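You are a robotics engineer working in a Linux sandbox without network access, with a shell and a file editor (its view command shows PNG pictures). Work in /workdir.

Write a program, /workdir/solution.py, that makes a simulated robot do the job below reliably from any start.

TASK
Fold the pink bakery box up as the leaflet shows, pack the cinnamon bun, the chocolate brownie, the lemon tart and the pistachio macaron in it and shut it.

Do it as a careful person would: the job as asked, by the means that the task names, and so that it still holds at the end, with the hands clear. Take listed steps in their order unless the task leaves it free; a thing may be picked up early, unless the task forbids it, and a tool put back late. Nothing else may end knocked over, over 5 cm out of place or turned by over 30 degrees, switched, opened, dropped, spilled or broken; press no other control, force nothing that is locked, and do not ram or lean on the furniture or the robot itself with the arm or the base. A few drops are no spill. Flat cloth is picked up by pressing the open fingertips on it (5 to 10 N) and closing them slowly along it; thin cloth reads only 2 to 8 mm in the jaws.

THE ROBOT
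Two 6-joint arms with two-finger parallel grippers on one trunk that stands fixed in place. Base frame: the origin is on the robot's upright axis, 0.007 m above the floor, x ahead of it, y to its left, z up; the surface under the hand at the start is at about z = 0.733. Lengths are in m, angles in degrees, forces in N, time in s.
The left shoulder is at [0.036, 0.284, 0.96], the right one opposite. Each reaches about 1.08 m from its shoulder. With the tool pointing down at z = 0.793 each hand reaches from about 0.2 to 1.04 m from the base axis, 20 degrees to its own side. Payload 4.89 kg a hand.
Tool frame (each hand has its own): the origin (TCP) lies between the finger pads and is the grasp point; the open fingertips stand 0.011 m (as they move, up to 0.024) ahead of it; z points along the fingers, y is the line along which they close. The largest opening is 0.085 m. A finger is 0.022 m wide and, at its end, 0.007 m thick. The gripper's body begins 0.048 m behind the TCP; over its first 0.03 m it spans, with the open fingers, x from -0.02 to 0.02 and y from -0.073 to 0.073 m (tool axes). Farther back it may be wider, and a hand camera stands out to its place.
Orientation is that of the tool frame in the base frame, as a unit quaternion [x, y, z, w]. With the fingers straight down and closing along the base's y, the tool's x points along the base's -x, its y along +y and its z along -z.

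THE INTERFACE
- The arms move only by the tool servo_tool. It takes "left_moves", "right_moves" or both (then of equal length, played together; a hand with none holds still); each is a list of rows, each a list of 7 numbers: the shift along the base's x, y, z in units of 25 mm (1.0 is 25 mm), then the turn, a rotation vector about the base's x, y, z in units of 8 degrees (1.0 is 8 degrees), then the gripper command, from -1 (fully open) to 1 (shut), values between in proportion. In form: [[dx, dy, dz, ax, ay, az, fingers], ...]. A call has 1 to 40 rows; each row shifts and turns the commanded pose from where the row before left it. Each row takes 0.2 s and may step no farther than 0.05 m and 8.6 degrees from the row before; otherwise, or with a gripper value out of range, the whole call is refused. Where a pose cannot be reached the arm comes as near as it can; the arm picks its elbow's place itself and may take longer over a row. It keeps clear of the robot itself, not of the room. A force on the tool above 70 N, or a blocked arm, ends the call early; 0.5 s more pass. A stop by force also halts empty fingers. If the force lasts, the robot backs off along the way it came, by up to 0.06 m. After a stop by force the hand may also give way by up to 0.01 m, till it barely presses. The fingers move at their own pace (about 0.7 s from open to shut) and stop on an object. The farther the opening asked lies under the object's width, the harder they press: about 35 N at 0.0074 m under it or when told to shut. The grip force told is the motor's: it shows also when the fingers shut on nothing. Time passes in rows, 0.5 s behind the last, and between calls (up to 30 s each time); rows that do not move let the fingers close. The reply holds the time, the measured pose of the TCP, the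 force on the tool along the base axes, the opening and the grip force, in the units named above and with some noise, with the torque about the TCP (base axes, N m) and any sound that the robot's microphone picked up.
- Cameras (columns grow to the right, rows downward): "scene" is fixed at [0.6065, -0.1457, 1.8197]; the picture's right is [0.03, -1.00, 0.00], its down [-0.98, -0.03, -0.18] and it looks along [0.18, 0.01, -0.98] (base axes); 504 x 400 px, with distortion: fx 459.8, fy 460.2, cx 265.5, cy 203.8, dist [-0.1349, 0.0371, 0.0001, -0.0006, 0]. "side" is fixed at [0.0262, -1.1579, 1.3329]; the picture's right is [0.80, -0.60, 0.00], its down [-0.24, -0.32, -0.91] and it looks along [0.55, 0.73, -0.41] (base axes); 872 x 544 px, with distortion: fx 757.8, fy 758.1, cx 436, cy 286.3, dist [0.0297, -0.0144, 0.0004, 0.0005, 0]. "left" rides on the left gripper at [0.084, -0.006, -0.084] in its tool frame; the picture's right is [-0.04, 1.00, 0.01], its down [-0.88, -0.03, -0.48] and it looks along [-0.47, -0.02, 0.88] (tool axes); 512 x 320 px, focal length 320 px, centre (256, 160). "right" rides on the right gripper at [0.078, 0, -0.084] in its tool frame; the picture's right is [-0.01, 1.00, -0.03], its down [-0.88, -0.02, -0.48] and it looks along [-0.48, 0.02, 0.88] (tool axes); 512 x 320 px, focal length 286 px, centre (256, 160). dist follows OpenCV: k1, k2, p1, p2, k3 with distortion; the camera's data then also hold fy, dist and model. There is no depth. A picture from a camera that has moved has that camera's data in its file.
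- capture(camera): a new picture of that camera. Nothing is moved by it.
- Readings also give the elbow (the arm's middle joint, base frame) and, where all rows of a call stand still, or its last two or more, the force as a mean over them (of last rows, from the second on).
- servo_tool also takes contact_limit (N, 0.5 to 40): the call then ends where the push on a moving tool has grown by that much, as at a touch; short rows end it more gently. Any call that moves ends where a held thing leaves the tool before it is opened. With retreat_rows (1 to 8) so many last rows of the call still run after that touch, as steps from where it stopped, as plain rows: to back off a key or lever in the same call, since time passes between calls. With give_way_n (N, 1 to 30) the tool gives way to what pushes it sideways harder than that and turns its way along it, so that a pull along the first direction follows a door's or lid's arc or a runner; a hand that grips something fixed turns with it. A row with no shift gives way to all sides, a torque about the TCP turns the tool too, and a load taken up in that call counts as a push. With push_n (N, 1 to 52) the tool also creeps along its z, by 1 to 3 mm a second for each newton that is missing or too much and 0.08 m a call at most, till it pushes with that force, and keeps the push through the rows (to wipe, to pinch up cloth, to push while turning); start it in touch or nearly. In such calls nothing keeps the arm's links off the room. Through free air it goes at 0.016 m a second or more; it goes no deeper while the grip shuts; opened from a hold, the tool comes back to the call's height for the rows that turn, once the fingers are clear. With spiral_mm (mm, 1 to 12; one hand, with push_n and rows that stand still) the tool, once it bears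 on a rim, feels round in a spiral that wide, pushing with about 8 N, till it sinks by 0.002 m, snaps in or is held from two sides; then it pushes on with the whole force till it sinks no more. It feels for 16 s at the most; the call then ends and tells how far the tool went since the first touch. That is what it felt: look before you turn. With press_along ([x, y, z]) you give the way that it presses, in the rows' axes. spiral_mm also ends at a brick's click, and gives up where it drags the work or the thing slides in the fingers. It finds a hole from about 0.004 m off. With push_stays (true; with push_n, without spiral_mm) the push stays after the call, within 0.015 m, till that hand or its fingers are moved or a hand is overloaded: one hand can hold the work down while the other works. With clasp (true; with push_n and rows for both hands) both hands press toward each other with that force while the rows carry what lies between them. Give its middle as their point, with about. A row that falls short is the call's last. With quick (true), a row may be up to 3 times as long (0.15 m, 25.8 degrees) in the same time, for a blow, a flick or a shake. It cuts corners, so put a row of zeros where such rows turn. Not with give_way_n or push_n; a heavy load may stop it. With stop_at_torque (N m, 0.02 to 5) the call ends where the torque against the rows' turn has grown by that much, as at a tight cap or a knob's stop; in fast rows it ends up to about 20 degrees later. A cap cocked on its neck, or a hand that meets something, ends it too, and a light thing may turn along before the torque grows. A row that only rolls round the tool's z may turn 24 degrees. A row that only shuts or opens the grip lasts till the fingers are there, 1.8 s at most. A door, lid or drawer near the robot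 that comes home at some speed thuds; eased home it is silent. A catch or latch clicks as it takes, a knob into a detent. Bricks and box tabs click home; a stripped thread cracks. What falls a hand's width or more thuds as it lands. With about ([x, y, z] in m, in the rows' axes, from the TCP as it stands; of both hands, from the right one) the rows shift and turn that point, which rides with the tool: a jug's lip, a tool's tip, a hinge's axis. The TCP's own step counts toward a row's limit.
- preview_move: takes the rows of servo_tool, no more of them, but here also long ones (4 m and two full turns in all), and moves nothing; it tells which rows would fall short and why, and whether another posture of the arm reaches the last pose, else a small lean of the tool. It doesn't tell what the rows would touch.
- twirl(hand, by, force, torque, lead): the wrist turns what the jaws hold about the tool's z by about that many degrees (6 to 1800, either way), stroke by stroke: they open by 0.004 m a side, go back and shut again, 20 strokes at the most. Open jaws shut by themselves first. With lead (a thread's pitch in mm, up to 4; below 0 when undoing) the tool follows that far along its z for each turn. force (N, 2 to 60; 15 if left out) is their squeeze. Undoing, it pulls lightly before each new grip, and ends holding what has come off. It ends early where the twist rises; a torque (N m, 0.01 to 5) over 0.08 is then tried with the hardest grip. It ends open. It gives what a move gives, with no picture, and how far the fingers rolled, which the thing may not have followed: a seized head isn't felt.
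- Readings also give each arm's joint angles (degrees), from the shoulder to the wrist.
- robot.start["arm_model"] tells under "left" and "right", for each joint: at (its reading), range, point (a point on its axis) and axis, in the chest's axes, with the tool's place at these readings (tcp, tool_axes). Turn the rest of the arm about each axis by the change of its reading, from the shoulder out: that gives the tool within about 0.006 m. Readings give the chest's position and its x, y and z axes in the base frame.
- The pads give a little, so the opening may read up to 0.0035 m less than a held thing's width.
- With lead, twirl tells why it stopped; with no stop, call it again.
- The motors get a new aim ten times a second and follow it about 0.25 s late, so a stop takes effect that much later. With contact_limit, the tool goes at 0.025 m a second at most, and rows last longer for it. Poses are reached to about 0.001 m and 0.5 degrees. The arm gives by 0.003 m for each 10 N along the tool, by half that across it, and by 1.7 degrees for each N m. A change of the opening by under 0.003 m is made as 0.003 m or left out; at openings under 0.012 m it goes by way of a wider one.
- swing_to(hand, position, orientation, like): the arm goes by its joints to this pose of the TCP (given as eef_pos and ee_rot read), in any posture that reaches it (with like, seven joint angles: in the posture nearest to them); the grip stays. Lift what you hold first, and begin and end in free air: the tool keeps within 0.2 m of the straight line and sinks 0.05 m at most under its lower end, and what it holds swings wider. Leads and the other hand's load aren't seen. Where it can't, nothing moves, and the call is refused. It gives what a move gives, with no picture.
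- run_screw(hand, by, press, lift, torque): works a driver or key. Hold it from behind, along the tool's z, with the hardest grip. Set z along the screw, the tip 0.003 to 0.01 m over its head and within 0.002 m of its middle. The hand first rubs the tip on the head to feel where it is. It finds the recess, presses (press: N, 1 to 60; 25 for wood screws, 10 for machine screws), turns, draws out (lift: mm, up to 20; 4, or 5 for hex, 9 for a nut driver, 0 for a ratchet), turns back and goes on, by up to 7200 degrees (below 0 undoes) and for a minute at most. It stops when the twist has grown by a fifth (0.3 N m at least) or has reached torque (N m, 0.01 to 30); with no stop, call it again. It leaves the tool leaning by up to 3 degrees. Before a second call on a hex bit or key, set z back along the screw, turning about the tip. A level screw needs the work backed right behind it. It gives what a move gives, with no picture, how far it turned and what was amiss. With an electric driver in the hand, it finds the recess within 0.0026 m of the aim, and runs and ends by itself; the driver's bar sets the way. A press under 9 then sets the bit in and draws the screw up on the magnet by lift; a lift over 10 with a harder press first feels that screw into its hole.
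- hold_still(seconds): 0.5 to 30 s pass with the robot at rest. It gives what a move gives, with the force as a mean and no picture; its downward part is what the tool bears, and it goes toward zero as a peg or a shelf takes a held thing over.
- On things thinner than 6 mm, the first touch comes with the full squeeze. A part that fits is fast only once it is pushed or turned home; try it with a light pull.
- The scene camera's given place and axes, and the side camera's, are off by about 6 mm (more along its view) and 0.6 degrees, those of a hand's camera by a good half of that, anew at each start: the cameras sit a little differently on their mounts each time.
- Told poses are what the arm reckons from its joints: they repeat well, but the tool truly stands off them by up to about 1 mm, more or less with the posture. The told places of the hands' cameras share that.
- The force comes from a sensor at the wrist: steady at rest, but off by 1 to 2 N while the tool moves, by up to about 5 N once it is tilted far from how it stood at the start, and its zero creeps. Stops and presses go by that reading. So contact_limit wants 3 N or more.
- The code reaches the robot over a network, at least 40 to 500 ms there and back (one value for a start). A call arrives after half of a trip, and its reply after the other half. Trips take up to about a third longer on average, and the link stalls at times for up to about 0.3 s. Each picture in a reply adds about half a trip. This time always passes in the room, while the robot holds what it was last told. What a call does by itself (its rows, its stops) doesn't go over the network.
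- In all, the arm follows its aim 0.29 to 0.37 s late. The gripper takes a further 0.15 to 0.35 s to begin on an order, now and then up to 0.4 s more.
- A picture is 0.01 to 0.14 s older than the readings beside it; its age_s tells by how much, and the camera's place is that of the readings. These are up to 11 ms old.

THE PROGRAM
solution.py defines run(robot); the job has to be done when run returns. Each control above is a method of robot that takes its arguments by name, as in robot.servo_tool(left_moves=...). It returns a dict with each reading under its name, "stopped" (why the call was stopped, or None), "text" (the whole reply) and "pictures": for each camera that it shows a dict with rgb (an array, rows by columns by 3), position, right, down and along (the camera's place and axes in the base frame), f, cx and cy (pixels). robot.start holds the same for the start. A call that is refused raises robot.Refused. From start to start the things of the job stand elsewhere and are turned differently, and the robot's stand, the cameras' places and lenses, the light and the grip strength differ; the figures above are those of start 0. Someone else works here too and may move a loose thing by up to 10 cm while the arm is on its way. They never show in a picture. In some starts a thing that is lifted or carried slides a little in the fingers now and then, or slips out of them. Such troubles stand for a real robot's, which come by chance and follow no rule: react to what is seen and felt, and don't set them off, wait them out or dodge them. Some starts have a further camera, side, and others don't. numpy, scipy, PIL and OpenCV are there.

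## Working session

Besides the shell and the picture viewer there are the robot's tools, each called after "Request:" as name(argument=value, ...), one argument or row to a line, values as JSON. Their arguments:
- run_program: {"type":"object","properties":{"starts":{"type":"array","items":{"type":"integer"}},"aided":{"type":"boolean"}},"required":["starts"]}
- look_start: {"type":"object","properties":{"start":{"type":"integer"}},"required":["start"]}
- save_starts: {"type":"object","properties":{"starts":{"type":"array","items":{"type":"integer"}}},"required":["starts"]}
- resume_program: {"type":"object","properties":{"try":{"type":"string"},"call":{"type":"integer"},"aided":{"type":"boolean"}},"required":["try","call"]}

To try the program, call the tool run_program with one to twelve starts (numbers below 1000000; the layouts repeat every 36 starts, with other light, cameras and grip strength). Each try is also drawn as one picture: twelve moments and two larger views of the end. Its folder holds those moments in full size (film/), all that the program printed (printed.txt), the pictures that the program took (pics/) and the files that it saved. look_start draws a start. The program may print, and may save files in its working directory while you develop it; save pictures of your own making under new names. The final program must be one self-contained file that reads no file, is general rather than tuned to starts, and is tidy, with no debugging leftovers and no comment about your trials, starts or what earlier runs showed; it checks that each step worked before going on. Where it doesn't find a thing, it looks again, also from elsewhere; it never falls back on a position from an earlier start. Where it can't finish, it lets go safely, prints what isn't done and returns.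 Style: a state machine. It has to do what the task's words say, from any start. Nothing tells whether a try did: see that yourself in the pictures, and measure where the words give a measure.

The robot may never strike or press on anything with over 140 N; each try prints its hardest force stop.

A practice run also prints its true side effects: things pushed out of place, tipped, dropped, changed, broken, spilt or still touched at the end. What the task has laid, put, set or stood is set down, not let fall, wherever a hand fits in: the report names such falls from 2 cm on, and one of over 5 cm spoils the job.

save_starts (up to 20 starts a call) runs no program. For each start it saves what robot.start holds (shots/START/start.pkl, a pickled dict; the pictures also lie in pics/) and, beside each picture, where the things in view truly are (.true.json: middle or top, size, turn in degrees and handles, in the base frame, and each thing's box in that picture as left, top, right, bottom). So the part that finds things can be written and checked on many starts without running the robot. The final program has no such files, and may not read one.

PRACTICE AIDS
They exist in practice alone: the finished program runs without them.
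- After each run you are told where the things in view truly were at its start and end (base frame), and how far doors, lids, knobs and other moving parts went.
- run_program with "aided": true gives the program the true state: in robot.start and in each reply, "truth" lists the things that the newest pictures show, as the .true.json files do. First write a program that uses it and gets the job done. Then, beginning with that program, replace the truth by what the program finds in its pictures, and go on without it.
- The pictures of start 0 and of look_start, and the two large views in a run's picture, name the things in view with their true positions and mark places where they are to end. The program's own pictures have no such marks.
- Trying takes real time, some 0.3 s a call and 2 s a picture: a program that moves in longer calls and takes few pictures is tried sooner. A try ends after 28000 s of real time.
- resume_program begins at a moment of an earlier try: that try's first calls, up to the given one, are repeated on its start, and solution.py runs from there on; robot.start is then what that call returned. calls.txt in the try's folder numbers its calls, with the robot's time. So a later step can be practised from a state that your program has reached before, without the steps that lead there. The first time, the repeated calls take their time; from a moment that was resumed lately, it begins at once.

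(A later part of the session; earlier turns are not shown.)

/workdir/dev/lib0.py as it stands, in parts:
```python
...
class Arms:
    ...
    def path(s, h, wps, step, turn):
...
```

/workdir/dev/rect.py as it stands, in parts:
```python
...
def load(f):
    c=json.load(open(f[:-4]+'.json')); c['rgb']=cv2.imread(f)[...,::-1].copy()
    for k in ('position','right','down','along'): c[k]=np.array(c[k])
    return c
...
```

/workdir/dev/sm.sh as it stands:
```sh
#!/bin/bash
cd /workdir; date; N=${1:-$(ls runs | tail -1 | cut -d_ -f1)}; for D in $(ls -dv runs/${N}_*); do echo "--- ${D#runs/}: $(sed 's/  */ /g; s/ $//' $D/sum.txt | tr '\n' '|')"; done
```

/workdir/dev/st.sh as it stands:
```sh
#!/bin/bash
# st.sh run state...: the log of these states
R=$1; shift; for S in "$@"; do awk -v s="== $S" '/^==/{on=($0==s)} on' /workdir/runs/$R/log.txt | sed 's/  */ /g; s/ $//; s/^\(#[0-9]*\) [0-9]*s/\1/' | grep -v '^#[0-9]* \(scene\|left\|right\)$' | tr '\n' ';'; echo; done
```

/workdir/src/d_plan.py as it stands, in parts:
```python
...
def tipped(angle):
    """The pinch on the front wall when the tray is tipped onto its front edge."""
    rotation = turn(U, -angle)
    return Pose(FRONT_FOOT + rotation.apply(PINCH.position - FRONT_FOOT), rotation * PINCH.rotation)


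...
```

Request:
run_program(
  starts=[2,5,21,24,10,28],
  aided=true,
)

```text
start 2: the program ran to its end; ended at 704 s after 284 calls; force stops 0; side effects: none; picture: runs/038_start2/film.png
truly, at the start (base frame, m): pink bakery box middle [0.803, -0.132, 0.732], turned -157.0 degrees; cinnamon bun middle [0.731, 0.122, 0.755], turned 11.0 degrees; pink bakery box inside top [0.804, -0.133, 0.733], turned -157.0 degrees; chocolate brownie middle [0.799, 0.188, 0.754], turned 69.0 degrees; lemon tart middle [0.864, 0.175, 0.753], turned -107.0 degrees; pistachio macaron middle [0.938, 0.202, 0.754], turned -80.0 degrees; pink bakery box right front ear middle [0.653, -0.068, 0.732], turned to -0.0 degrees (shut 90.0, open 0.0); pink bakery box right side middle [0.699, -0.176, 0.732], turned to 0.0 degrees (shut 90.0, open 0.0); pink bakery box right back ear middle [0.745, -0.284, 0.732], turned to 0.0 degrees (shut 90.0, open 0.0); walnut serving board middle [0.832, 0.181, 0.736], turned -78.0 degrees; pink bakery box inner wall middle [0.734, 0.032, 0.732], turned to -0.0 degrees (shut 90.0, open 0.0); pink bakery box front wall middle [0.757, -0.023, 0.732], turned to -0.0 degrees (shut 90.0, open 0.0); pink bakery box wall top middle [0.745, 0.005, 0.732], turned to -0.0 degrees (shut 90.0, open 0.0); pink bakery box back wall middle [0.85, -0.24, 0.732], turned to -0.0 degrees (shut 90.0, open 0.0); pink bakery box right lid wing middle [0.801, -0.388, 0.732], turned to 0.0 degrees (shut 90.0, open 0.0)
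truly, at the end (base frame, m): pink bakery box middle [0.813, -0.112, 0.732], turned 170.0 degrees; cinnamon bun middle [0.731, 0.122, 0.755], turned 11.0 degrees; pink bakery box inside top [0.812, -0.113, 0.733], turned 170.0 degrees; chocolate brownie middle [0.799, 0.188, 0.754], turned 69.0 degrees; lemon tart middle [0.864, 0.175, 0.753], turned -107.0 degrees; pistachio macaron middle [0.938, 0.202, 0.754], turned -80.0 degrees
truly, parts that move: pink bakery box right front ear turns from 90 (shut) to 0 (open) degrees: -0 at the start, -0.1 to 156.2 on the way, 89.6 at the end; pink bakery box right side turns from 90 (shut) to 0 (open) degrees: 0 at the start, 0 to 134 on the way, 89.1 at the end; pink bakery box right back ear turns from 90 (shut) to 0 (open) degrees: 0 at the start, 0 to 157.9 on the way, 90 at the end; pink bakery box inner wall turns from 90 (shut) to 0 (open) degrees: -0 at the start, -1.6 to 109.8 on the way, 97.5 at the end; pink bakery box front wall turns from 90 (shut) to 0 (open) degrees: -0 at the start, -0 to 90.5 on the way, 89.5 at the end; pink bakery box wall top turns from 90 (shut) to 0 (open) degrees: -0 at the start, -0.3 to 97.8 on the way, 81.6 at the end; pink bakery box back wall turns from 90 (shut) to 0 (open) degrees: -0 at the start, -1 to 90.6 on the way, 80.9 at the end; pink bakery box right lid wing turns from 90 (shut) to 0 (open) degrees: 0 at the start, -18.5 to 84.3 on the way, -3 at the end

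start 5: the program ran to its end; ended at 650 s after 283 calls; force stops 0; side effects: none; picture: runs/038_start5/film.png
truly, at the start (base frame, m): pink bakery box middle [0.773, -0.283, 0.749], turned 170.0 degrees; cinnamon bun middle [0.734, 0.072, 0.774], turned 88.0 degrees; pink bakery box inside top [0.772, -0.285, 0.751], turned 170.0 degrees; chocolate brownie middle [0.815, 0.092, 0.772], turned -44.0 degrees; lemon tart middle [0.883, 0.049, 0.77], turned 157.0 degrees; pistachio macaron middle [0.951, 0.074, 0.773], turned -67.0 degrees; pink bakery box right side middle [0.661, -0.263, 0.749], turned to 0.0 degrees (shut 90.0, open 0.0); pink bakery box right front ear middle [0.683, -0.147, 0.749], turned to -0.0 degrees (shut 90.0, open 0.0); pink bakery box right back ear middle [0.64, -0.379, 0.749], turned to 0.0 degrees (shut 90.0, open 0.0); pink bakery box front wall middle [0.794, -0.167, 0.749], turned to -0.0 degrees (shut 90.0, open 0.0); pink bakery box back wall middle [0.752, -0.4, 0.749], turned to -0.0 degrees (shut 90.0, open 0.0); pink bakery box wall top middle [0.799, -0.138, 0.749], turned to -0.0 degrees (shut 90.0, open 0.0); pink bakery box right lid wing middle [0.63, -0.496, 0.749], turned to 0.0 degrees (shut 90.0, open 0.0); pink bakery box inner wall middle [0.804, -0.109, 0.749], turned to -0.0 degrees (shut 90.0, open 0.0); pink bakery box lid middle [0.731, -0.511, 0.749], turned to 0.0 degrees (shut 90.0, open 0.0); pink bakery box left side middle [0.884, -0.304, 0.749], turned to 0.0 degrees (shut 90.0, open 0.0)
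truly, at the end (base frame, m): pink bakery box middle [0.756, -0.08, 0.749], turned 174.0 degrees; cinnamon bun middle [0.734, 0.073, 0.774], turned 87.0 degrees; pink bakery box inside top [0.756, -0.082, 0.751], turned 174.0 degrees; chocolate brownie middle [0.815, 0.092, 0.772], turned -44.0 degrees; lemon tart middle [0.883, 0.05, 0.77], turned 157.0 degrees; pistachio macaron middle [0.951, 0.074, 0.773], turned -67.0 degrees; pink bakery box right lid wing middle [0.643, -0.189, 0.879], turned to 27.4 degrees (shut 90.0, open 0.0)
truly, parts that move: pink bakery box right side turns from 90 (shut) to 0 (open) degrees: 0 at the start, 0 to 134.3 on the way, 91.1 at the end; pink bakery box right front ear turns from 90 (shut) to 0 (open) degrees: -0 at the start, -0.3 to 156.7 on the way, 89.6 at the end; pink bakery box right back ear turns from 90 (shut) to 0 (open) degrees: 0 at the start, -0.3 to 160.1 on the way, 88.6 at the end; pink bakery box front wall turns from 90 (shut) to 0 (open) degrees: -0 at the start, -0 to 90.4 on the way, 89.5 at the end; pink bakery box back wall turns from 90 (shut) to 0 (open) degrees: -0 at the start, -0.3 to 90.4 on the way, 63.5 at the end; pink bakery box wall top turns from 90 (shut) to 0 (open) degrees: -0 at the start, -0.2 to 95 on the way, 93 at the end; pink bakery box right lid wing turns from 90 (shut) to 0 (open) degrees: 0 at the start, 0 to 84 on the way, 27.4 at the end; pink bakery box inner wall turns from 90 (shut) to 0 (open) degrees: -0 at the start, -1.1 to 117.1 on the way, 86.2 at the end

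start 21: the program ran to its end; ended at 654 s after 296 calls; force stops 0; side effects: none; picture: runs/038_start21/film.png
truly, at the start (base frame, m): pink bakery box middle [0.806, -0.193, 0.741], turned 162.0 degrees; cinnamon bun middle [0.726, 0.078, 0.764], turned 35.0 degrees; pink bakery box inside top [0.805, -0.194, 0.742], turned 162.0 degrees; chocolate brownie middle [0.918, 0.167, 0.763], turned -83.0 degrees; lemon tart middle [0.84, 0.109, 0.761], turned 9.0 degrees; pistachio macaron middle [0.774, 0.151, 0.765], turned -70.0 degrees; pink bakery box right back ear middle [0.662, -0.27, 0.741], turned to 0.0 degrees (shut 90.0, open 0.0); pink bakery box back wall middle [0.769, -0.305, 0.741], turned to -0.0 degrees (shut 90.0, open 0.0); pink bakery box right lid wing middle [0.636, -0.384, 0.741], turned to 0.0 degrees (shut 90.0, open 0.0); pink bakery box right side middle [0.698, -0.158, 0.741], turned to 0.0 degrees (shut 90.0, open 0.0); pink bakery box lid middle [0.734, -0.413, 0.741], turned to 0.0 degrees (shut 90.0, open 0.0); pink bakery box left back ear middle [0.877, -0.339, 0.741], turned to 0.0 degrees (shut 90.0, open 0.0); pink bakery box left lid wing middle [0.831, -0.448, 0.741], turned to 0.0 degrees (shut 90.0, open 0.0); pink bakery box right front ear middle [0.734, -0.046, 0.741], turned to -0.0 degrees (shut 90.0, open 0.0); pink bakery box left side middle [0.913, -0.227, 0.741], turned to -0.0 degrees (shut 90.0, open 0.0); pink bakery box lid flap middle [0.701, -0.516, 0.741], turned to 0.0 degrees (shut 90.0, open 0.0)
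truly, at the end (base frame, m): pink bakery box middle [0.758, -0.168, 0.741], turned 178.0 degrees; cinnamon bun middle [0.726, 0.078, 0.764], turned 35.0 degrees; pink bakery box inside top [0.757, -0.169, 0.742], turned 178.0 degrees; chocolate brownie middle [0.918, 0.167, 0.763], turned -83.0 degrees; lemon tart middle [0.84, 0.109, 0.761], turned 9.0 degrees; pistachio macaron middle [0.774, 0.151, 0.765], turned -70.0 degrees
truly, parts that move: pink bakery box right back ear turns from 90 (shut) to 0 (open) degrees: 0 at the start, -0.1 to 160 on the way, 89.6 at the end; pink bakery box back wall turns from 90 (shut) to 0 (open) degrees: -0 at the start, -0.8 to 90.4 on the way, 89.6 at the end; pink bakery box right lid wing turns from 90 (shut) to 0 (open) degrees: 0 at the start, 0 to 160.2 on the way, 95 at the end; pink bakery box right side turns from 90 (shut) to 0 (open) degrees: 0 at the start, 0 to 134.1 on the way, 90.7 at the end; pink bakery box lid turns from 90 (shut) to 0 (open) degrees: 0 at the start, -1.5 to 92.7 on the way, 92.7 at the end; pink bakery box left back ear turns from 90 (shut) to 0 (open) degrees: 0 at the start, -1.7 to 158.2 on the way, 89.6 at the end; pink bakery box left lid wing turns from 90 (shut) to 0 (open) degrees: 0 at the start, 0 to 163.9 on the way, 97 at the end; pink bakery box right front ear turns from 90 (shut) to 0 (open) degrees: -0 at the start, -0.1 to 157 on the way, 89.6 at the end

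start 24: the program ran to its end; ended at 576 s after 233 calls; force stops 0; side effects: bakebox front is still touched; bakebox inner is still touched; picture: runs/038_start24/film.png
truly, at the start (base frame, m): pink bakery box middle [0.782, -0.394, 0.736], turned 171.0 degrees; cinnamon bun middle [0.796, -0.068, 0.76], turned -71.0 degrees; pink bakery box inside top [0.781, -0.395, 0.737], turned 171.0 degrees; chocolate brownie middle [0.719, -0.12, 0.759], turned 82.0 degrees; lemon tart middle [0.827, -0.127, 0.756], turned 94.0 degrees; pistachio macaron middle [0.929, -0.094, 0.759], turned -114.0 degrees; pink bakery box right back ear middle [0.651, -0.491, 0.736], turned to 0.0 degrees (shut 90.0, open 0.0); pink bakery box right side middle [0.67, -0.375, 0.736], turned to 0.0 degrees (shut 90.0, open 0.0); walnut serving board middle [0.817, -0.103, 0.74], turned -92.0 degrees; pink bakery box right lid wing middle [0.642, -0.609, 0.736], turned to 0.0 degrees (shut 90.0, open 0.0); pink bakery box right front ear middle [0.689, -0.259, 0.736], turned to -0.0 degrees (shut 90.0, open 0.0); pink bakery box back wall middle [0.763, -0.51, 0.736], turned to -0.0 degrees (shut 90.0, open 0.0); pink bakery box lid middle [0.744, -0.622, 0.736], turned to 0.0 degrees (shut 90.0, open 0.0); pink bakery box inner wall middle [0.81, -0.218, 0.736], turned to -0.0 degrees (shut 90.0, open 0.0); pink bakery box front wall middle [0.801, -0.277, 0.736], turned to -0.0 degrees (shut 90.0, open 0.0); pink bakery box wall top middle [0.806, -0.247, 0.736], turned to -0.0 degrees (shut 90.0, open 0.0)
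truly, at the end (base frame, m): pink bakery box middle [0.723, -0.347, 0.736], turned 170.0 degrees; cinnamon bun middle [0.796, -0.068, 0.76], turned -71.0 degrees; pink bakery box inside top [0.722, -0.349, 0.737], turned 170.0 degrees; chocolate brownie middle [0.719, -0.12, 0.759], turned 82.0 degrees; lemon tart middle [0.827, -0.127, 0.756], turned 94.0 degrees; pistachio macaron middle [0.929, -0.094, 0.759], turned -114.0 degrees; pink bakery box inner wall middle [0.738, -0.264, 0.764], turned to 99.7 degrees (shut 90.0, open 0.0); pink bakery box front wall middle [0.739, -0.257, 0.763], turned to 89.8 degrees (shut 90.0, open 0.0); pink bakery box wall top middle [0.738, -0.261, 0.789], turned to 80.7 degrees (shut 90.0, open 0.0); pink bakery box right front ear middle [0.681, -0.25, 0.763], turned to 89.6 degrees (shut 90.0, open 0.0); pink bakery box left front ear middle [0.795, -0.271, 0.763], turned to 89.6 degrees (shut 90.0, open 0.0); pink bakery box right side middle [0.637, -0.332, 0.763], turned to 88.8 degrees (shut 90.0, open 0.0); pink bakery box left lid wing middle [0.783, -0.596, 0.746], turned to 0.2 degrees (shut 90.0, open 0.0); pink bakery box left side middle [0.808, -0.363, 0.763], turned to 89.2 degrees (shut 90.0, open 0.0); pink bakery box lid middle [0.682, -0.575, 0.746], turned to 5.3 degrees (shut 90.0, open 0.0); walnut serving board middle [0.817, -0.103, 0.74], turned -92.0 degrees
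truly, parts that move: pink bakery box right back ear turns from 90 (shut) to 0 (open) degrees: 0 at the start, 0 to 157 on the way, 82.4 at the end; pink bakery box right side turns from 90 (shut) to 0 (open) degrees: 0 at the start, 0 to 133.2 on the way, 88.8 at the end; pink bakery box right lid wing turns from 90 (shut) to 0 (open) degrees: 0 at the start, 0 to 0 on the way, 0 at the end; pink bakery box right front ear turns from 90 (shut) to 0 (open) degrees: -0 at the start, -0.1 to 153.8 on the way, 89.6 at the end; pink bakery box back wall turns from 90 (shut) to 0 (open) degrees: -0 at the start, -0.9 to 2.7 on the way, 0 at the end; pink bakery box lid turns from 90 (shut) to 0 (open) degrees: 0 at the start, -1.6 to 21.8 on the way, 5.3 at the end; pink bakery box inner wall turns from 90 (shut) to 0 (open) degrees: -0 at the start, -1.6 to 111.4 on the way, 99.7 at the end; pink bakery box front wall turns from 90 (shut) to 0 (open) degrees: -0 at the start, -0.1 to 90.3 on the way, 89.8 at the end

start 10: the program ran to its end; ended at 689 s after 294 calls; force stops 0; side effects: none; picture: runs/038_start10/film.png
truly, at the start (base frame, m): pink bakery box middle [0.766, -0.24, 0.749], turned -172.0 degrees; cinnamon bun middle [1.0, 0.057, 0.774], turned -141.0 degrees; pink bakery box inside top [0.766, -0.242, 0.75], turned -172.0 degrees; chocolate brownie middle [0.795, 0.056, 0.77], turned -91.0 degrees; lemon tart middle [0.849, 0.101, 0.769], turned -142.0 degrees; pistachio macaron middle [0.896, 0.001, 0.772], turned 18.0 degrees; pink bakery box right back ear middle [0.67, -0.372, 0.749], turned to 0.0 degrees (shut 90.0, open 0.0); pink bakery box right lid wing middle [0.696, -0.487, 0.749], turned to 0.0 degrees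 (shut 90.0, open 0.0); pink bakery box back wall middle [0.782, -0.358, 0.749], turned to -0.0 degrees (shut 90.0, open 0.0); pink bakery box right side middle [0.653, -0.256, 0.749], turned to 0.0 degrees (shut 90.0, open 0.0); pink bakery box lid middle [0.797, -0.47, 0.749], turned to 0.0 degrees (shut 90.0, open 0.0); pink bakery box inner wall middle [0.741, -0.065, 0.749], turned to -0.0 degrees (shut 90.0, open 0.0); pink bakery box left back ear middle [0.894, -0.341, 0.749], turned to 0.0 degrees (shut 90.0, open 0.0); pink bakery box lid flap middle [0.812, -0.577, 0.749], turned to 0.0 degrees (shut 90.0, open 0.0); pink bakery box wall top middle [0.745, -0.094, 0.749], turned to -0.0 degrees (shut 90.0, open 0.0); pink bakery box right front ear middle [0.637, -0.14, 0.749], turned to -0.0 degrees (shut 90.0, open 0.0)
truly, at the end (base frame, m): pink bakery box middle [0.764, -0.168, 0.749], turned 174.0 degrees; cinnamon bun middle [1.0, 0.057, 0.774], turned -141.0 degrees; pink bakery box inside top [0.764, -0.17, 0.75], turned 174.0 degrees; chocolate brownie middle [0.795, 0.056, 0.77], turned -91.0 degrees; lemon tart middle [0.849, 0.101, 0.769], turned -142.0 degrees; pistachio macaron middle [0.896, 0.001, 0.772], turned 18.0 degrees
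truly, parts that move: pink bakery box right back ear turns from 90 (shut) to 0 (open) degrees: 0 at the start, 0 to 158.1 on the way, 89.6 at the end; pink bakery box right lid wing turns from 90 (shut) to 0 (open) degrees: 0 at the start, 0 to 161.7 on the way, 96 at the end; pink bakery box back wall turns from 90 (shut) to 0 (open) degrees: -0 at the start, -0.2 to 90.3 on the way, 89.7 at the end; pink bakery box right side turns from 90 (shut) to 0 (open) degrees: 0 at the start, 0 to 133.5 on the way, 90.8 at the end; pink bakery box lid turns from 90 (shut) to 0 (open) degrees: 0 at the start, -1.5 to 93.2 on the way, 93.2 at the end; pink bakery box inner wall turns from 90 (shut) to 0 (open) degrees: -0 at the start, -1.6 to 111.7 on the way, 87.1 at the end; pink bakery box left back ear turns from 90 (shut) to 0 (open) degrees: 0 at the start, -2.1 to 156.7 on the way, 89.6 at the end; pink bakery box lid flap turns from 90 (shut) to 0 (open) degrees: 0 at the start, 0 to 98.8 on the way, 86.5 at the end

start 28: the program ran to its end; ended at 614 s after 243 calls; force stops 0; side effects: bakebox front is still touched; bakebox inner is still touched; picture: runs/038_start28/film.png
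truly, at the start (base frame, m): pink bakery box middle [0.792, -0.009, 0.747], turned -171.0 degrees; cinnamon bun middle [0.802, 0.385, 0.77], turned -39.0 degrees; pink bakery box inside top [0.793, -0.011, 0.749], turned -171.0 degrees; chocolate brownie middle [0.682, 0.326, 0.77], turned 64.0 degrees; lemon tart middle [0.752, 0.312, 0.767], turned 94.0 degrees; pistachio macaron middle [0.638, 0.249, 0.77], turned -77.0 degrees; pink bakery box right back ear middle [0.698, -0.142, 0.747], turned to 0.0 degrees (shut 90.0, open 0.0); pink bakery box right side middle [0.68, -0.026, 0.747], turned to 0.0 degrees (shut 90.0, open 0.0); pink bakery box right lid wing middle [0.726, -0.256, 0.747], turned to 0.0 degrees (shut 90.0, open 0.0); pink bakery box back wall middle [0.81, -0.126, 0.747], turned to -0.0 degrees (shut 90.0, open 0.0); pink bakery box right front ear middle [0.663, 0.09, 0.747], turned to -0.0 degrees (shut 90.0, open 0.0); walnut serving board middle [0.715, 0.328, 0.751], turned 118.0 degrees; pink bakery box lid middle [0.827, -0.238, 0.747], turned to 0.0 degrees (shut 90.0, open 0.0); pink bakery box front wall middle [0.775, 0.108, 0.747], turned to -0.0 degrees (shut 90.0, open 0.0); pink bakery box wall top middle [0.77, 0.138, 0.747], turned to -0.0 degrees (shut 90.0, open 0.0); dish cloth middle [0.647, 0.767, 0.907], its own corners [[0.554, 0.815, 0.907], [0.556, 0.811, 0.908], [0.702, 0.85, 0.908], [0.701, 0.851, 0.907]], 52% lying open
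truly, at the end (base frame, m): pink bakery box middle [0.775, -0.003, 0.747], turned 171.0 degrees; cinnamon bun middle [0.802, 0.385, 0.77], turned -39.0 degrees; pink bakery box inside top [0.775, -0.004, 0.749], turned 171.0 degrees; chocolate brownie middle [0.682, 0.326, 0.77], turned 64.0 degrees; lemon tart middle [0.752, 0.312, 0.767], turned 94.0 degrees; pistachio macaron middle [0.638, 0.249, 0.77], turned -77.0 degrees; pink bakery box front wall middle [0.789, 0.088, 0.774], turned to 89.6 degrees (shut 90.0, open 0.0); pink bakery box inner wall middle [0.788, 0.082, 0.774], turned to 86.1 degrees (shut 90.0, open 0.0); pink bakery box wall top middle [0.789, 0.085, 0.8], turned to 94.5 degrees (shut 90.0, open 0.0); pink bakery box right front ear middle [0.733, 0.093, 0.773], turned to 89.6 degrees (shut 90.0, open 0.0); pink bakery box left front ear middle [0.845, 0.076, 0.774], turned to 89.6 degrees (shut 90.0, open 0.0); pink bakery box left lid wing middle [0.836, -0.249, 0.764], turned to 40.5 degrees (shut 90.0, open 0.0); pink bakery box right side middle [0.69, 0.011, 0.774], turned to 91.0 degrees (shut 90.0, open 0.0); pink bakery box left side middle [0.861, -0.016, 0.774], turned to 90.5 degrees (shut 90.0, open 0.0); pink bakery box lid middle [0.74, -0.231, 0.75], turned to 1.8 degrees (shut 90.0, open 0.0); pink bakery box left back ear middle [0.818, -0.101, 0.774], turned to 86.0 degrees (shut 90.0, open 0.0)
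truly, parts that move: pink bakery box right back ear turns from 90 (shut) to 0 (open) degrees: 0 at the start, 0 to 158.2 on the way, 86.9 at the end; pink bakery box right side turns from 90 (shut) to 0 (open) degrees: 0 at the start, 0 to 133.5 on the way, 91 at the end; pink bakery box right lid wing turns from 90 (shut) to 0 (open) degrees: 0 at the start, 0 to 158 on the way, 94.4 at the end; pink bakery box back wall turns from 90 (shut) to 0 (open) degrees: -0 at the start, -1 to 3.4 on the way, 0 at the end; pink bakery box right front ear turns from 90 (shut) to 0 (open) degrees: -0 at the start, -0 to 155.8 on the way, 89.6 at the end; pink bakery box lid turns from 90 (shut) to 0 (open) degrees: 0 at the start, -1.5 to 18.1 on the way, 1.8 at the end; pink bakery box front wall turns from 90 (shut) to 0 (open) degrees: -0 at the start, -0.1 to 90.1 on the way, 89.6 at the end; pink bakery box wall top turns from 90 (shut) to 0 (open) degrees: -0 at the start, -0.2 to 95 on the way, 94.5 at the end
```

```bash
cd /workdir; dev/sm.sh
```

```text
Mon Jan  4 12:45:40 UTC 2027
--- 038_start2: find_blank#0 [0,-3,-9 0 0]|place_blank#5 [0,-1,1 0 0]|raise_side-1#25 [0,0,1 0 0] RS80|raise_side+1#50 LS80|turn_ear+1-1#73 LBE86 LS75|turn_ear-1-1#79 RS73 RBE87|turn_ear+1+1#85 [-4,-2,1 -1 0] LS81 LFE85|turn_ear-1+1#98 [1,0,1 0 0] RFE86 RS80|raise_front#111 [0,0,1 0 0] IW7 FW18 WT23| stop: stopped in row 3 (right hand): the held thing left the tool; the commanded pose is now the measured one|roll_front#131 RFE90 RS91 IW100 FW90 WT81 LS91 LFE90|place_tray#161 [1,-1,0 0 0]|raise_back+245#166 [0,0,0 0 0] LID18|bend_rim-1#175 RW41 LID5| stop: stopped in row 4 (right hand): the held thing left the tool; the commanded pose is now the measured one|bend_rim+1#185 LW50| stop: stopped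 in row 8 (right hand): the held thing left the tool; the commanded pose is now the measured one|bend_rim+0#196 FLAP48|lay_lid_flat#207 LID2|crease_wing-1#213|crease_wing+1#221 LW100|raise_back+203#229 LID19|pack#238 [1,-1,0 0 0] BW38 LID6|shut_lid#248 [0,0,0 0 0] RBE90 BW81 RW-3 LID58 LBE90 FLAP5|
--- 038_start5: find_blank#0 [-10,-9,18 1 0]|place_blank#5 [1,0,1 1 0]|raise_side-1#21 [0,0,1 0 0] RS80|raise_side+1#47 LS81|turn_ear+1-1#70 LS75 LBE86|turn_ear-1-1#76 RS74 RBE87|turn_ear+1+1#82 [-2,0,1 0 0] LS81 LFE85|turn_ear-1+1#95 [1,0,1 0 0] RS80 RFE86|raise_front#108 [0,0,1 0 0] FW32 WT9| stop: stopped in row 3 (right hand): the held thing left the tool; the commanded pose is now the measured one|roll_front#130 [0,0,2 0 0] RS91 RFE90 FW90 WT95 IW86 LS91 LFE90|place_tray#162 [0,-1,2 0 0]|raise_back+245#167 [0,0,2 0 0] LID18|bend_rim-1#176 [0,0,1 0 0] RW41 LID5|bend_rim+1#186 LW42| stop: stopped in row 8 (right hand): the held thing left the tool; the commanded pose is now the measured one|bend_rim+0#196 FLAP51|lay_lid_flat#207 LID2|crease_wing-1#213|crease_wing+1#221 LW99|raise_back+203#229 [0,0,2 0 0] LID19|pack#238 [2,1,1 0 0] BW38 LID6|shut_lid#248 [0,0,1 0 0] BW64 RW27 LID49 FLAP-6 LBE88 LW95|
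--- 038_start10: find_blank#0 [6,0,4 0 0]|place_blank#5 [0,-1,2 0 0]|raise_side-1#29 [0,0,2 0 0] RS79|raise_side+1#55 LS80|turn_ear+1-1#79 LBE86 LS74|turn_ear-1-1#85 RBE87 RS73|turn_ear+1+1#91 [-3,-2,2 -1 0] LS81 LFE87|turn_ear-1+1#104 [0,0,2 0 0] RS80 RFE85|raise_front#117 WT12 FW31| stop: stopped in row 3 (left hand): the held thing left the tool; the commanded pose is now the measured one|roll_front#141 RS91 IW86 WT94 RFE90 LS91 FW90|place_tray#172 [2,-3,1 0 0]|raise_back+245#177 [0,0,1 0 0] LID18|bend_rim-1#186 RW44 LID5|bend_rim+1#196 LW43| stop: stopped in row 8 (right hand): the held thing left the tool; the commanded pose is now the measured one|bend_rim+0#206 FLAP48|lay_lid_flat#217 LID2|crease_wing-1#223 RW97|crease_wing+1#231 LW99|raise_back+203#239 [0,0,4 0 0] LID20|pack#248 [1,0,1 0 0] BW37 LID6|shut_lid#258 [0,0,1 0 0] RBE90 BW90 LID93 LBE90 FLAP86|
--- 038_start21: find_blank#0 [5,-6,2 0 0]|place_blank#5 [1,-1,2 0 0]|raise_side-1#29 [0,0,2 0 0] RS80|raise_side+1#56 LS80|turn_ear+1-1#80 LBE86 LS76|turn_ear-1-1#86 RBE87 RS74|turn_ear+1+1#92 [-3,-1,2 -1 0] LS81 LFE86|turn_ear-1+1#105 [0,0,2 0 0] RS80 RFE86|raise_front#118 FW32 WT11| stop: stopped in row 3 (left hand): the held thing left the tool; the commanded pose is now the measured one|roll_front#141 RS91 LBE84 RFE90 LS91 FW90 WT82 IW98 LFE90|place_tray#173 [3,-2,1 -1 0]|raise_back+245#178 [0,0,1 0 0] LID18 LBE86| stop: stopped in row 4 (right hand): the held thing left the tool; the commanded pose is now the measured one| stop: stopped in row 1 (right hand): the held thing left the tool; the commanded pose is now the measured one|bend_rim-1#187 RW51 LID4|bend_rim+1#199 LW53|bend_rim+0#209 FLAP48|lay_lid_flat#219|crease_wing-1#225 RW96|crease_wing+1#233 LW98|raise_back+203#241 [0,0,5 0 1] LID20|pack#250 [-1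,0,1 0 0] BW36 LID5|shut_lid#260 [0,0,1 0 0] BW90 LID93 LBE90 FLAP87|
--- 038_start24: find_blank#0 [2,-1,16 0 0]|place_blank#5 [0,0,0 0 0]|raise_side-1#25 RS79|raise_side+1#52 LS81|turn_ear+1-1#75 LBE87 LS75|turn_ear-1-1#81 RBE86 RS74|turn_ear+1+1#87 [-4,-2,0 -1 0] LS81 LFE85|turn_ear-1+1#100 [0,0,0 0 0] RS80 RFE84|raise_front#113 FW31 WT12| stop: stopped in row 7 (right hand): the held thing left the tool; the commanded pose is now the measured one|roll_front#135 RBE82 RS90 RFE90 IW99 FW90 WT81 LBE83 LS90 LFE90|place_tray#167 [-1,-2,0 0 0]|raise_back+245#172 [0,0,0 0 0] LID9|bend_rim-1#181 LID22|bend_rim+1#191|bend_rim+0#201|lay_lid_flat#211 LID6|crease_wing-1#217|crease_wing+1#225|
--- 038_start28: find_blank#0 [-4,-12,3 1 0]|place_blank#5 [1,0,0 0 0]|raise_side-1#33 [0,0,0 0 0] RS79|raise_side+1#59 LS80|turn_ear+1-1#82 LBE86 LS74|turn_ear-1-1#88 RBE87 RS74|turn_ear+1+1#94 [-2,-1,0 0 0] LS81 LFE85|turn_ear-1+1#107 [0,0,0 0 0] RS80 RFE86|raise_front#120 FW21 WT24 IW2| stop: stopped in row 3 (left hand): the held thing left the tool; the commanded pose is now the measured one|roll_front#142 RS91 RFE90 FW90 WT95 LS91 IW86 LFE90|place_tray#175 [1,-1,-1 0 0]|raise_back+245#180 [0,0,0 0 0] LID18| stop: stopped in row 4 (right hand): the held thing left the tool; the commanded pose is now the measured one|bend_rim-1#189 [0,0,-1 0 0] RW48 LID5| stop: stopped in row 8 (right hand): the held thing left the tool; the commanded pose is now the measured one|bend_rim+1#200 LW41|bend_rim+0#211 FLAP49|lay_lid_flat#221|crease_wing-1#227 RW94 LID2|crease_wing+1#235|
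```

```bash
cd /workdir; dev/st.sh 038_start24 place_tray raise_back+245; dev/st.sh 038_start10 raise_back+245 lay_lid_flat crease_wing-1; dev/st.sh 038_start2 lay_lid_flat crease_wing-1 raise_front; dev/st.sh 038_start5 crease_wing-1; dev/st.sh 038_start28 raise_front crease_wing+1
cat > dev/pk.py <<'E'
"""pk.py out cols scale run:n_cam ... : montage of saved pickles"""
import sys,pickle,glob,cv2,numpy as np
out,cols,scale=sys.argv[1],int(sys.argv[2]),float(sys.argv[3]); ims=[]
for a in sys.argv[4:]:
    r,ns=a.split(':')
    for n in ns.split(','):
        f=glob.glob(f'/workdir/runs/{r}/v{int(n):03d}_*.pkl')[0]; d=pickle.load(open(f,'rb')); im=np.array(d['picture']['rgb'])[...,::-1]
        if d['camera']=='scene':
            p=d['picture']; q=(d['box'][0]/1000+[0,-.06,0]-p['position'])@np.array([p['right'],p['down'],p['along']]).T; x,y=q[:2]/q[2]*p['f']+(p['cx'],p['cy'])
            im=cv2.getRectSubPix(np.ascontiguousarray(im),(320,200),(x,y))
        im=cv2.resize(im,(int(512*scale),int(320*scale)),interpolation=cv2.INTER_AREA); cv2.putText(im,f"{r[9:]}#{n} {d['state']}",(3,12),0,.4,(0,255,255),1); ims.append(im)
while len(ims)%cols: ims.append(ims[0]*0)
cv2.imwrite(f'/workdir/v/{out}.png',np.vstack([np.hstack(ims[i:i+cols]) for i in range(0,len(ims),cols)]))
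E
python3 dev/pk.py a 4 0.75 038_start24:170,171,179,180 038_start2:211,212,219,220 038_start10:221,222,229,230
```

```text
== place_tray;#168 R(0,-260,198) F(1,2,0) g0/31 [0,0,0 0 0];#169 L(2,148,16) F(-2,0,0) g10/30 [3,59,0 0 0];#170 R(-1,-260,169) F(1,0,1) g85/0 [0,-1,0 0 0]; locate 3.1 share 0.72 [-1,-2,0 0 0];place_tray#167 [-1,-2,0 0 0];
== raise_back+245;#173 R(0,-435,169) F(0,1,1) g0/33 [-1,-2,0 0 0];#174 L(0,95,16) F(-1,0,-1) g10/30 [1,10,39 0 25];#175 R(0,-339,64) F(-1,1,1) g0/33 [1,10,39 0 26] LID-2;#176 L(0,88,17) F(-1,1,0) g9/30 [1,-1,1 0 1] LID9;#177 R(0,-39,232) F(0,1,1) g0/33 [1,-1,0 0 0];#178;#179 R(0,-289,262) F(0,1,1) g0/34;#180 right [1,0,0 0 0]; off [1,0,0 0 0];raise_back+245#172 [0,0,0 0 0] LID9;
== raise_back+245;#178 R(0,-436,169) F(1,2,-1) g0/21 [2,-3,1 0 0];#179 L(1,96,16) F(1,1,-2) g10/27 [3,11,41 0 25];#180 R(1,-340,63) F(1,2,-1) g0/21 [2,12,41 0 25] LID-2;#181 L(1,88,15) F(0,1,-2) g10/27 [3,0,2 0 1] LID9;#182 R(1,-40,232) F(1,1,0) g0/17 [2,-1,2 0 1] LID18 FLAP2;#183;#184 R(1,-290,261) F(2,2,-1) g0/21 [2,-1,1 0 0]; off [2,-1,1 0 0];raise_back+245#177 [0,0,1 0 0] LID18;
== lay_lid_flat;#218 R(10,-206,239) F(-1,0,-1) g44/0 [0,-1,1 0 0];#219 R(11,-178,247) F(0,0,0) g0/22;#220 R(11,-249,5) F(0,1,3) g0/17 [1,-1,1 0 0] LID0;#221 R(11,-249,94) F(0,1,0) g0/21 [1,0,1 0 0] LID2;#222 right [1,-1,1 0 0]; off [1,-1,1 0 0];lay_lid_flat#217 LID2;
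== crease_wing-1;#224 L(0,88,12) F(-3,2,6) g10/27 [1,0,1 0 0];#225 R(-143,-224,105) F(1,1,0) g0/22 [1,-1,1 0 0];#226 R(-143,-224,16) F(0,1,0) g0/22;#227 R(-52,-224,14) F(2,1,6) g0/22 [4,0,1 1 0] RW160 LID0;#228 RW162;#229 R(-114,-224,108) F(0,1,0) g0/21 [3,-1,1 1 0] RW97 LID2; off [3,-1,1 1 0];crease_wing-1#223 RW97;
== lay_lid_flat;#208 R(4,-205,239) F(1,-2,1) g44/0 [0,0,0 0 0];#209 R(11,-178,247) F(0,-1,1) g0/29;#210 R(11,-249,5) F(0,0,1) g0/29 [-1,0,0 0 0] LID0;#211 R(10,-250,94) F(0,0,0) g0/28 [0,0,0 0 0] LID2; off [0,0,0 0 0];lay_lid_flat#207 LID2;
== crease_wing-1;#214 L(0,88,17) F(-3,2,15) g10/28 [1,-1,0 0 0];#215 R(-144,-224,106) F(0,-1,0) g0/29;#216 R(-144,-224,16) F(0,-1,1) g0/29;#217 R(-53,-224,11) F(0,-1,1) g0/29 [2,-1,0 0 0];#218 [2,-2,0 0 0];#219 R(-114,-225,108) F(0,-1,0) g0/29; off [2,-2,0 0 0];crease_wing-1#213;
== raise_front;#112 L(0,145,92) F(0,-1,1) g85/0;#113 L(0,145,16) F(0,-1,0) g85/0;#114 L(0,144,10) F(0,1,1) g85/0 STOP;#115 L(0,168,15) F(1,-1,0) g85/0;#116 L(0,163,7) F(0,0,2) g85/0;#117 L(1,159,7) F(1,2,2) g85/1 STOP;#118 L(1,159,7) F(2,8,5) g85/1;#119 L(1,159,7) F(2,12,5) g85/0;#120 L(-1,135,64) F(0,1,0) g85/0 IW-2 WT2;#121 L(-1,168,59) F(0,0,0) g85/0;#122 L(-1,163,7) F(0,2,4) g85/1;#123 L(0,159,7) F(0,2,1) g85/1 STOP;#124 L(0,159,7) F(-1,11,6) g85/1 [1,-1,1 0 0];#125 L(0,158,6) F(-2,13,7) g85/1;#126 L(0,106,93) F(0,0,0) g85/0 [1,-2,1 0 0];#127 L(-1,167,86) F(0,-1,0) g85/0;#128 L(0,67,98) F(0,2,1) g85/0 [1,-3,1 0 0] IW19 FW44 WT50;#129 L(0,165,128) F(0,-1,-1) g85/0 IW7 FW18 WT23; off [1,-3,1 0 0];raise_front#111 [0,0,1 0 0] IW7 FW18 WT23;
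== crease_wing-1;#214 L(-1,88,14) F(-3,0,11) g10/18 [1,-1,1 0 0];#215 R(-144,-226,106) F(1,0,-1) g0/21;#216 R(-144,-226,17) F(0,0,0) g0/21;#217 R(-53,-226,12) F(0,-1,0) g0/21 [2,-1,1 0 0];#218;#219 R(-115,-226,109) F(1,-1,-1) g0/21; off [2,-1,1 0 0];crease_wing-1#213;
== raise_front;#121 L(0,145,93) F(-1,0,1) g85/0;#122 L(0,145,16) F(-1,0,1) g85/0;#123 L(0,144,9) F(-2,0,2) g85/1 STOP;#124 L(0,168,14) F(-1,-1,1) g85/0;#125 L(0,163,7) F(-1,2,3) g85/1;#126 L(0,160,6) F(-1,2,2) g85/1 STOP;#127 L(0,160,7) F(-1,8,4) g85/1;#128 L(0,159,6) F(0,11,4) g85/1;#129 L(0,159,6) F(0,13,4) g85/2;#130 L(0,134,64) F(-1,1,0) g85/0 WT3 IW-2;#131 L(-1,168,58) F(-1,0,0) g85/0;#132 L(1,163,7) F(-1,2,5) g85/1;#133 L(0,159,7) F(0,1,4) g85/1 STOP;#134 L(0,159,6) F(-1,9,6) g85/1;#135 L(0,159,6) F(-1,11,6) g85/1;#136 L(0,158,6) F(-1,14,7) g85/2 [0,-1,0 0 0];#137 L(-1,106,92) F(-1,0,0) g85/0 WT7;#138 L(-1,167,83) F(-1,0,1) g85/0;#139 L(-1,67,97) F(0,2,2) g85/1 FW49 WT50 IW12;#140 L(-1,165,128) F(-1,0,0) g85/0 FW21 WT24 IW2; off [0,-1,0 0 0];raise_front#120 FW21 WT24 IW2;
== crease_wing+1;#236 L(1,88,10) F(2,0,8) g9/30 [0,0,-1 0 0];#237 R(143,-224,106) F(-1,1,0) g0/24;#238 R(143,-224,16) F(-1,1,0) g0/24;#239 R(52,-223,12) F(0,1,0) g0/24 [-1,-1,-1 0 0];#240;#241 R(113,-224,109) F(0,1,0) g0/24; off [-1,-1,-1 0 0];crease_wing+1#235;Traceback (most recent call last):
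  File "/workdir/dev/pk.py", line 7, in <module>
    f=glob.glob(f'/workdir/runs/{r}/v{int(n):03d}_*.pkl')[0]; d=pickle.load(open(f,'rb')); im=np.array(d['picture']['rgb'])[...,::-1]
      ~~~~~~~~~~~~~~~~~~~~~~~~~~~~~~~~~~~~~~~~~~~~~~~~~~~^^^
IndexError: list index out of range
```

View /workdir/v/a.png

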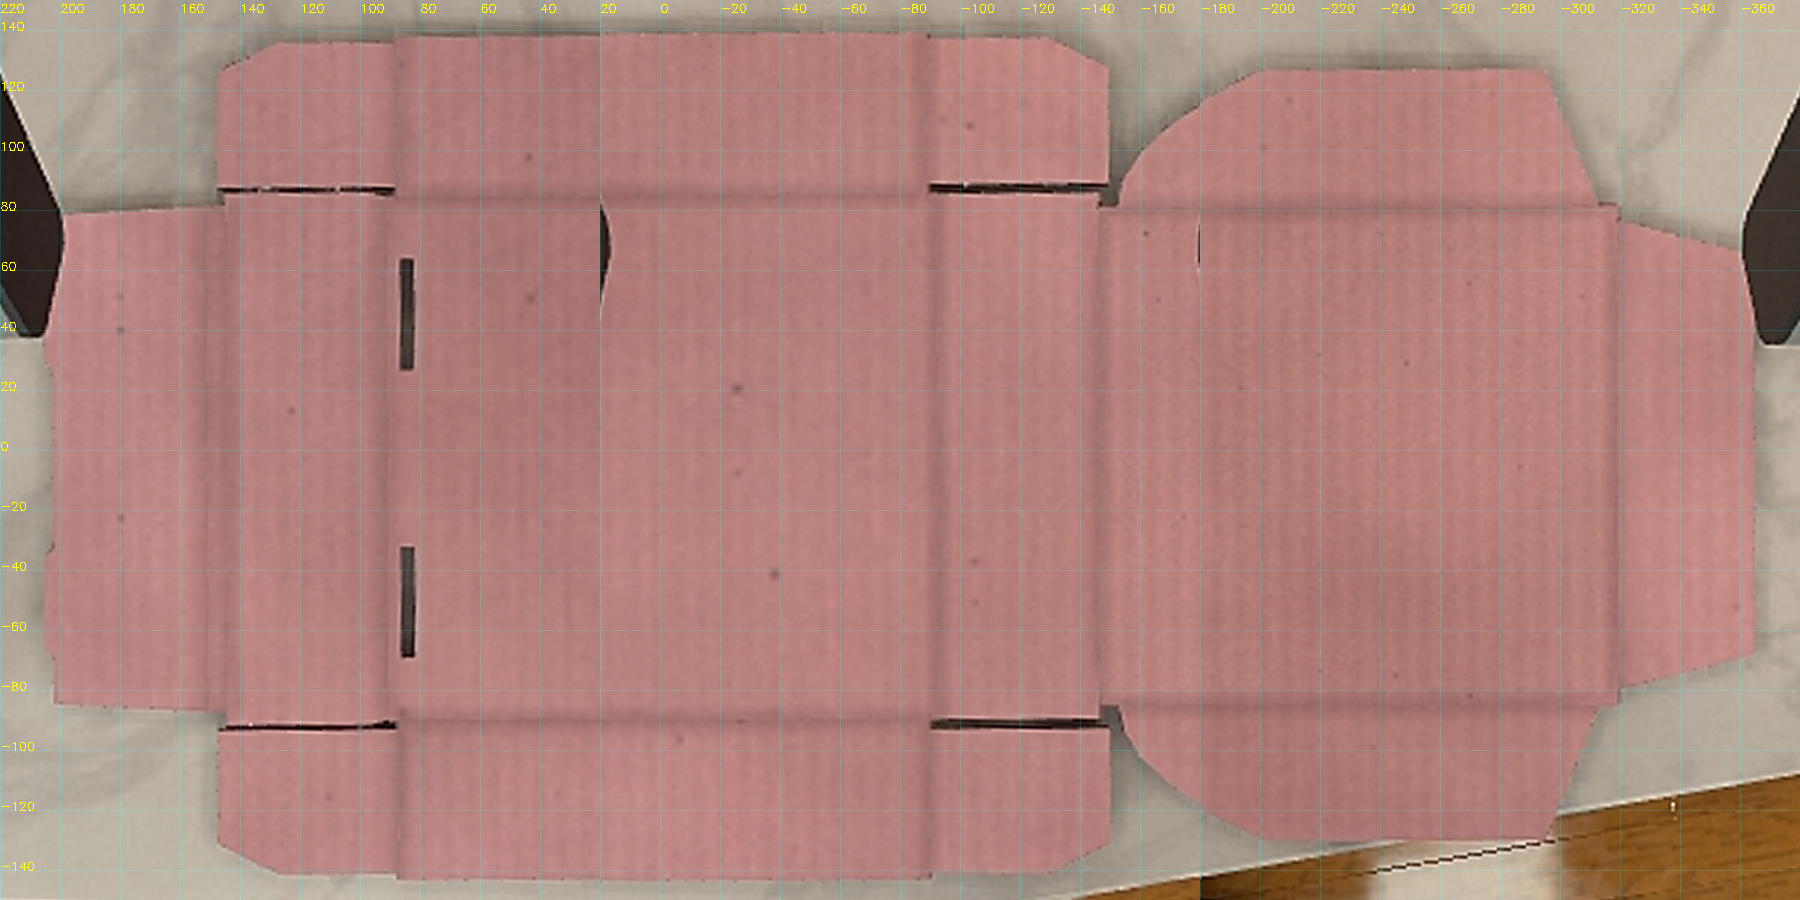

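```bash
cd /workdir; cat > dev/pk.py <<'E'
"""pk.py out cols scale run:state,state ... : montage of saved pickles (state or call number; state@cam)"""
import sys,pickle,glob,cv2,os,numpy as np
out,cols,scale=sys.argv[1],int(sys.argv[2]),float(sys.argv[3]); ims=[]
if os.path.exists(f'/workdir/v/{out}.png'): os.remove(f'/workdir/v/{out}.png')
for a in sys.argv[4:]:
    r,ns=a.split(':'); D=[(int(os.path.basename(f)[1:4]),pickle.load(open(f,'rb'))) for f in sorted(glob.glob(f'/workdir/runs/{r}/v*.pkl'))]
    for key in ns.split(','):
      for n,d in D:
        if key not in (str(n),d['state'],d['state']+'@'+d['camera']): continue
        im=np.array(d['picture']['rgb'])[...,::-1]
        if d['camera']=='scene':
            p=d['picture']; q=(d['box'][0]/1000+[0,-.06,0]-p['position'])@np.array([p['right'],p['down'],p['along']]).T; x,y=q[:2]/q[2]*p['f']+(p['cx'],p['cy'])
            im=cv2.getRectSubPix(np.ascontiguousarray(im),(320,200),(x,y))
        im=cv2.resize(im,(int(512*scale),int(320*scale)),interpolation=cv2.INTER_AREA); cv2.putText(im,f"{r[9:]}#{n} {d['state']}",(3,12),0,.4,(0,255,255),1); ims.append(im)
while len(ims)%cols: ims.append(ims[0]*0)
cv2.imwrite(f'/workdir/v/{out}.png',np.vstack([np.hstack(ims[i:i+cols]) for i in range(0,len(ims),cols)]))
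E
python3 dev/pk.py a 4 0.7 038_start24:raise_back+245,bend_rim-1 038_start2:raise_back+245,bend_rim-1,bend_rim+0,lay_lid_flat 038_start10:bend_rim+0,lay_lid_flat
```

```text
(no output)
```

View /workdir/v/a.png

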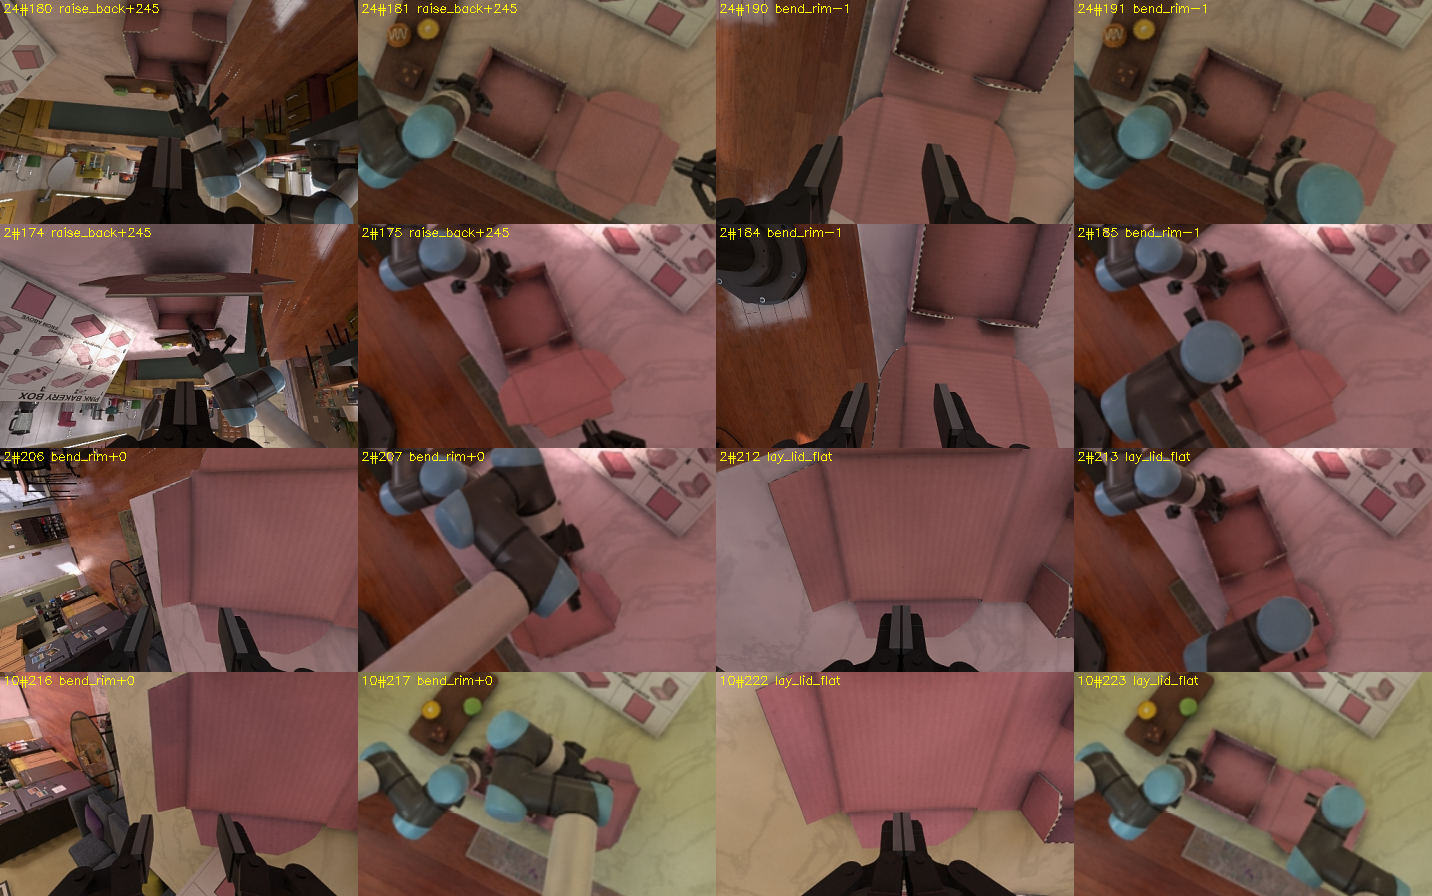

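```bash
cd /workdir; ls runs/038_start24/film; grep -n "^#17[3-9]" runs/038_start24/log.txt; python3 dev/pk.py a 4 0.7 038_start2:crease_wing-1@right,crease_wing+1@right 038_start5:lay_lid_flat@right,crease_wing-1@right 038_start28:crease_wing-1@right,crease_wing+1@right 038_start24:place_tray@right 038_start10:place_tray@right
```

```text
00_0s.png
01_34s.png
02_58s.png
03_96s.png
04_148s.png
05_213s.png
06_248s.png
07_325s.png
08_386s.png
09_484s.png
10_548s.png
11_576s.png
211:#173 417s R(0,-435,169) F(0,1,1) g0/33  [-1,-2,0 0 0] 
212:#174 420s L(0,95,16) F(-1,0,-1) g10/30  [1,10,39 0 25] 
213:#175 422s R(0,-339,64) F(-1,1,1) g0/33  [1,10,39 0 26] LID-2
214:#176 425s L(0,88,17) F(-1,1,0) g9/30  [1,-1,1 0 1] LID9
215:#177 428s R(0,-39,232) F(0,1,1) g0/33  [1,-1,0 0 0] 
216:#178 437s   
217:#179 442s R(0,-289,262) F(0,1,1) g0/34   
```

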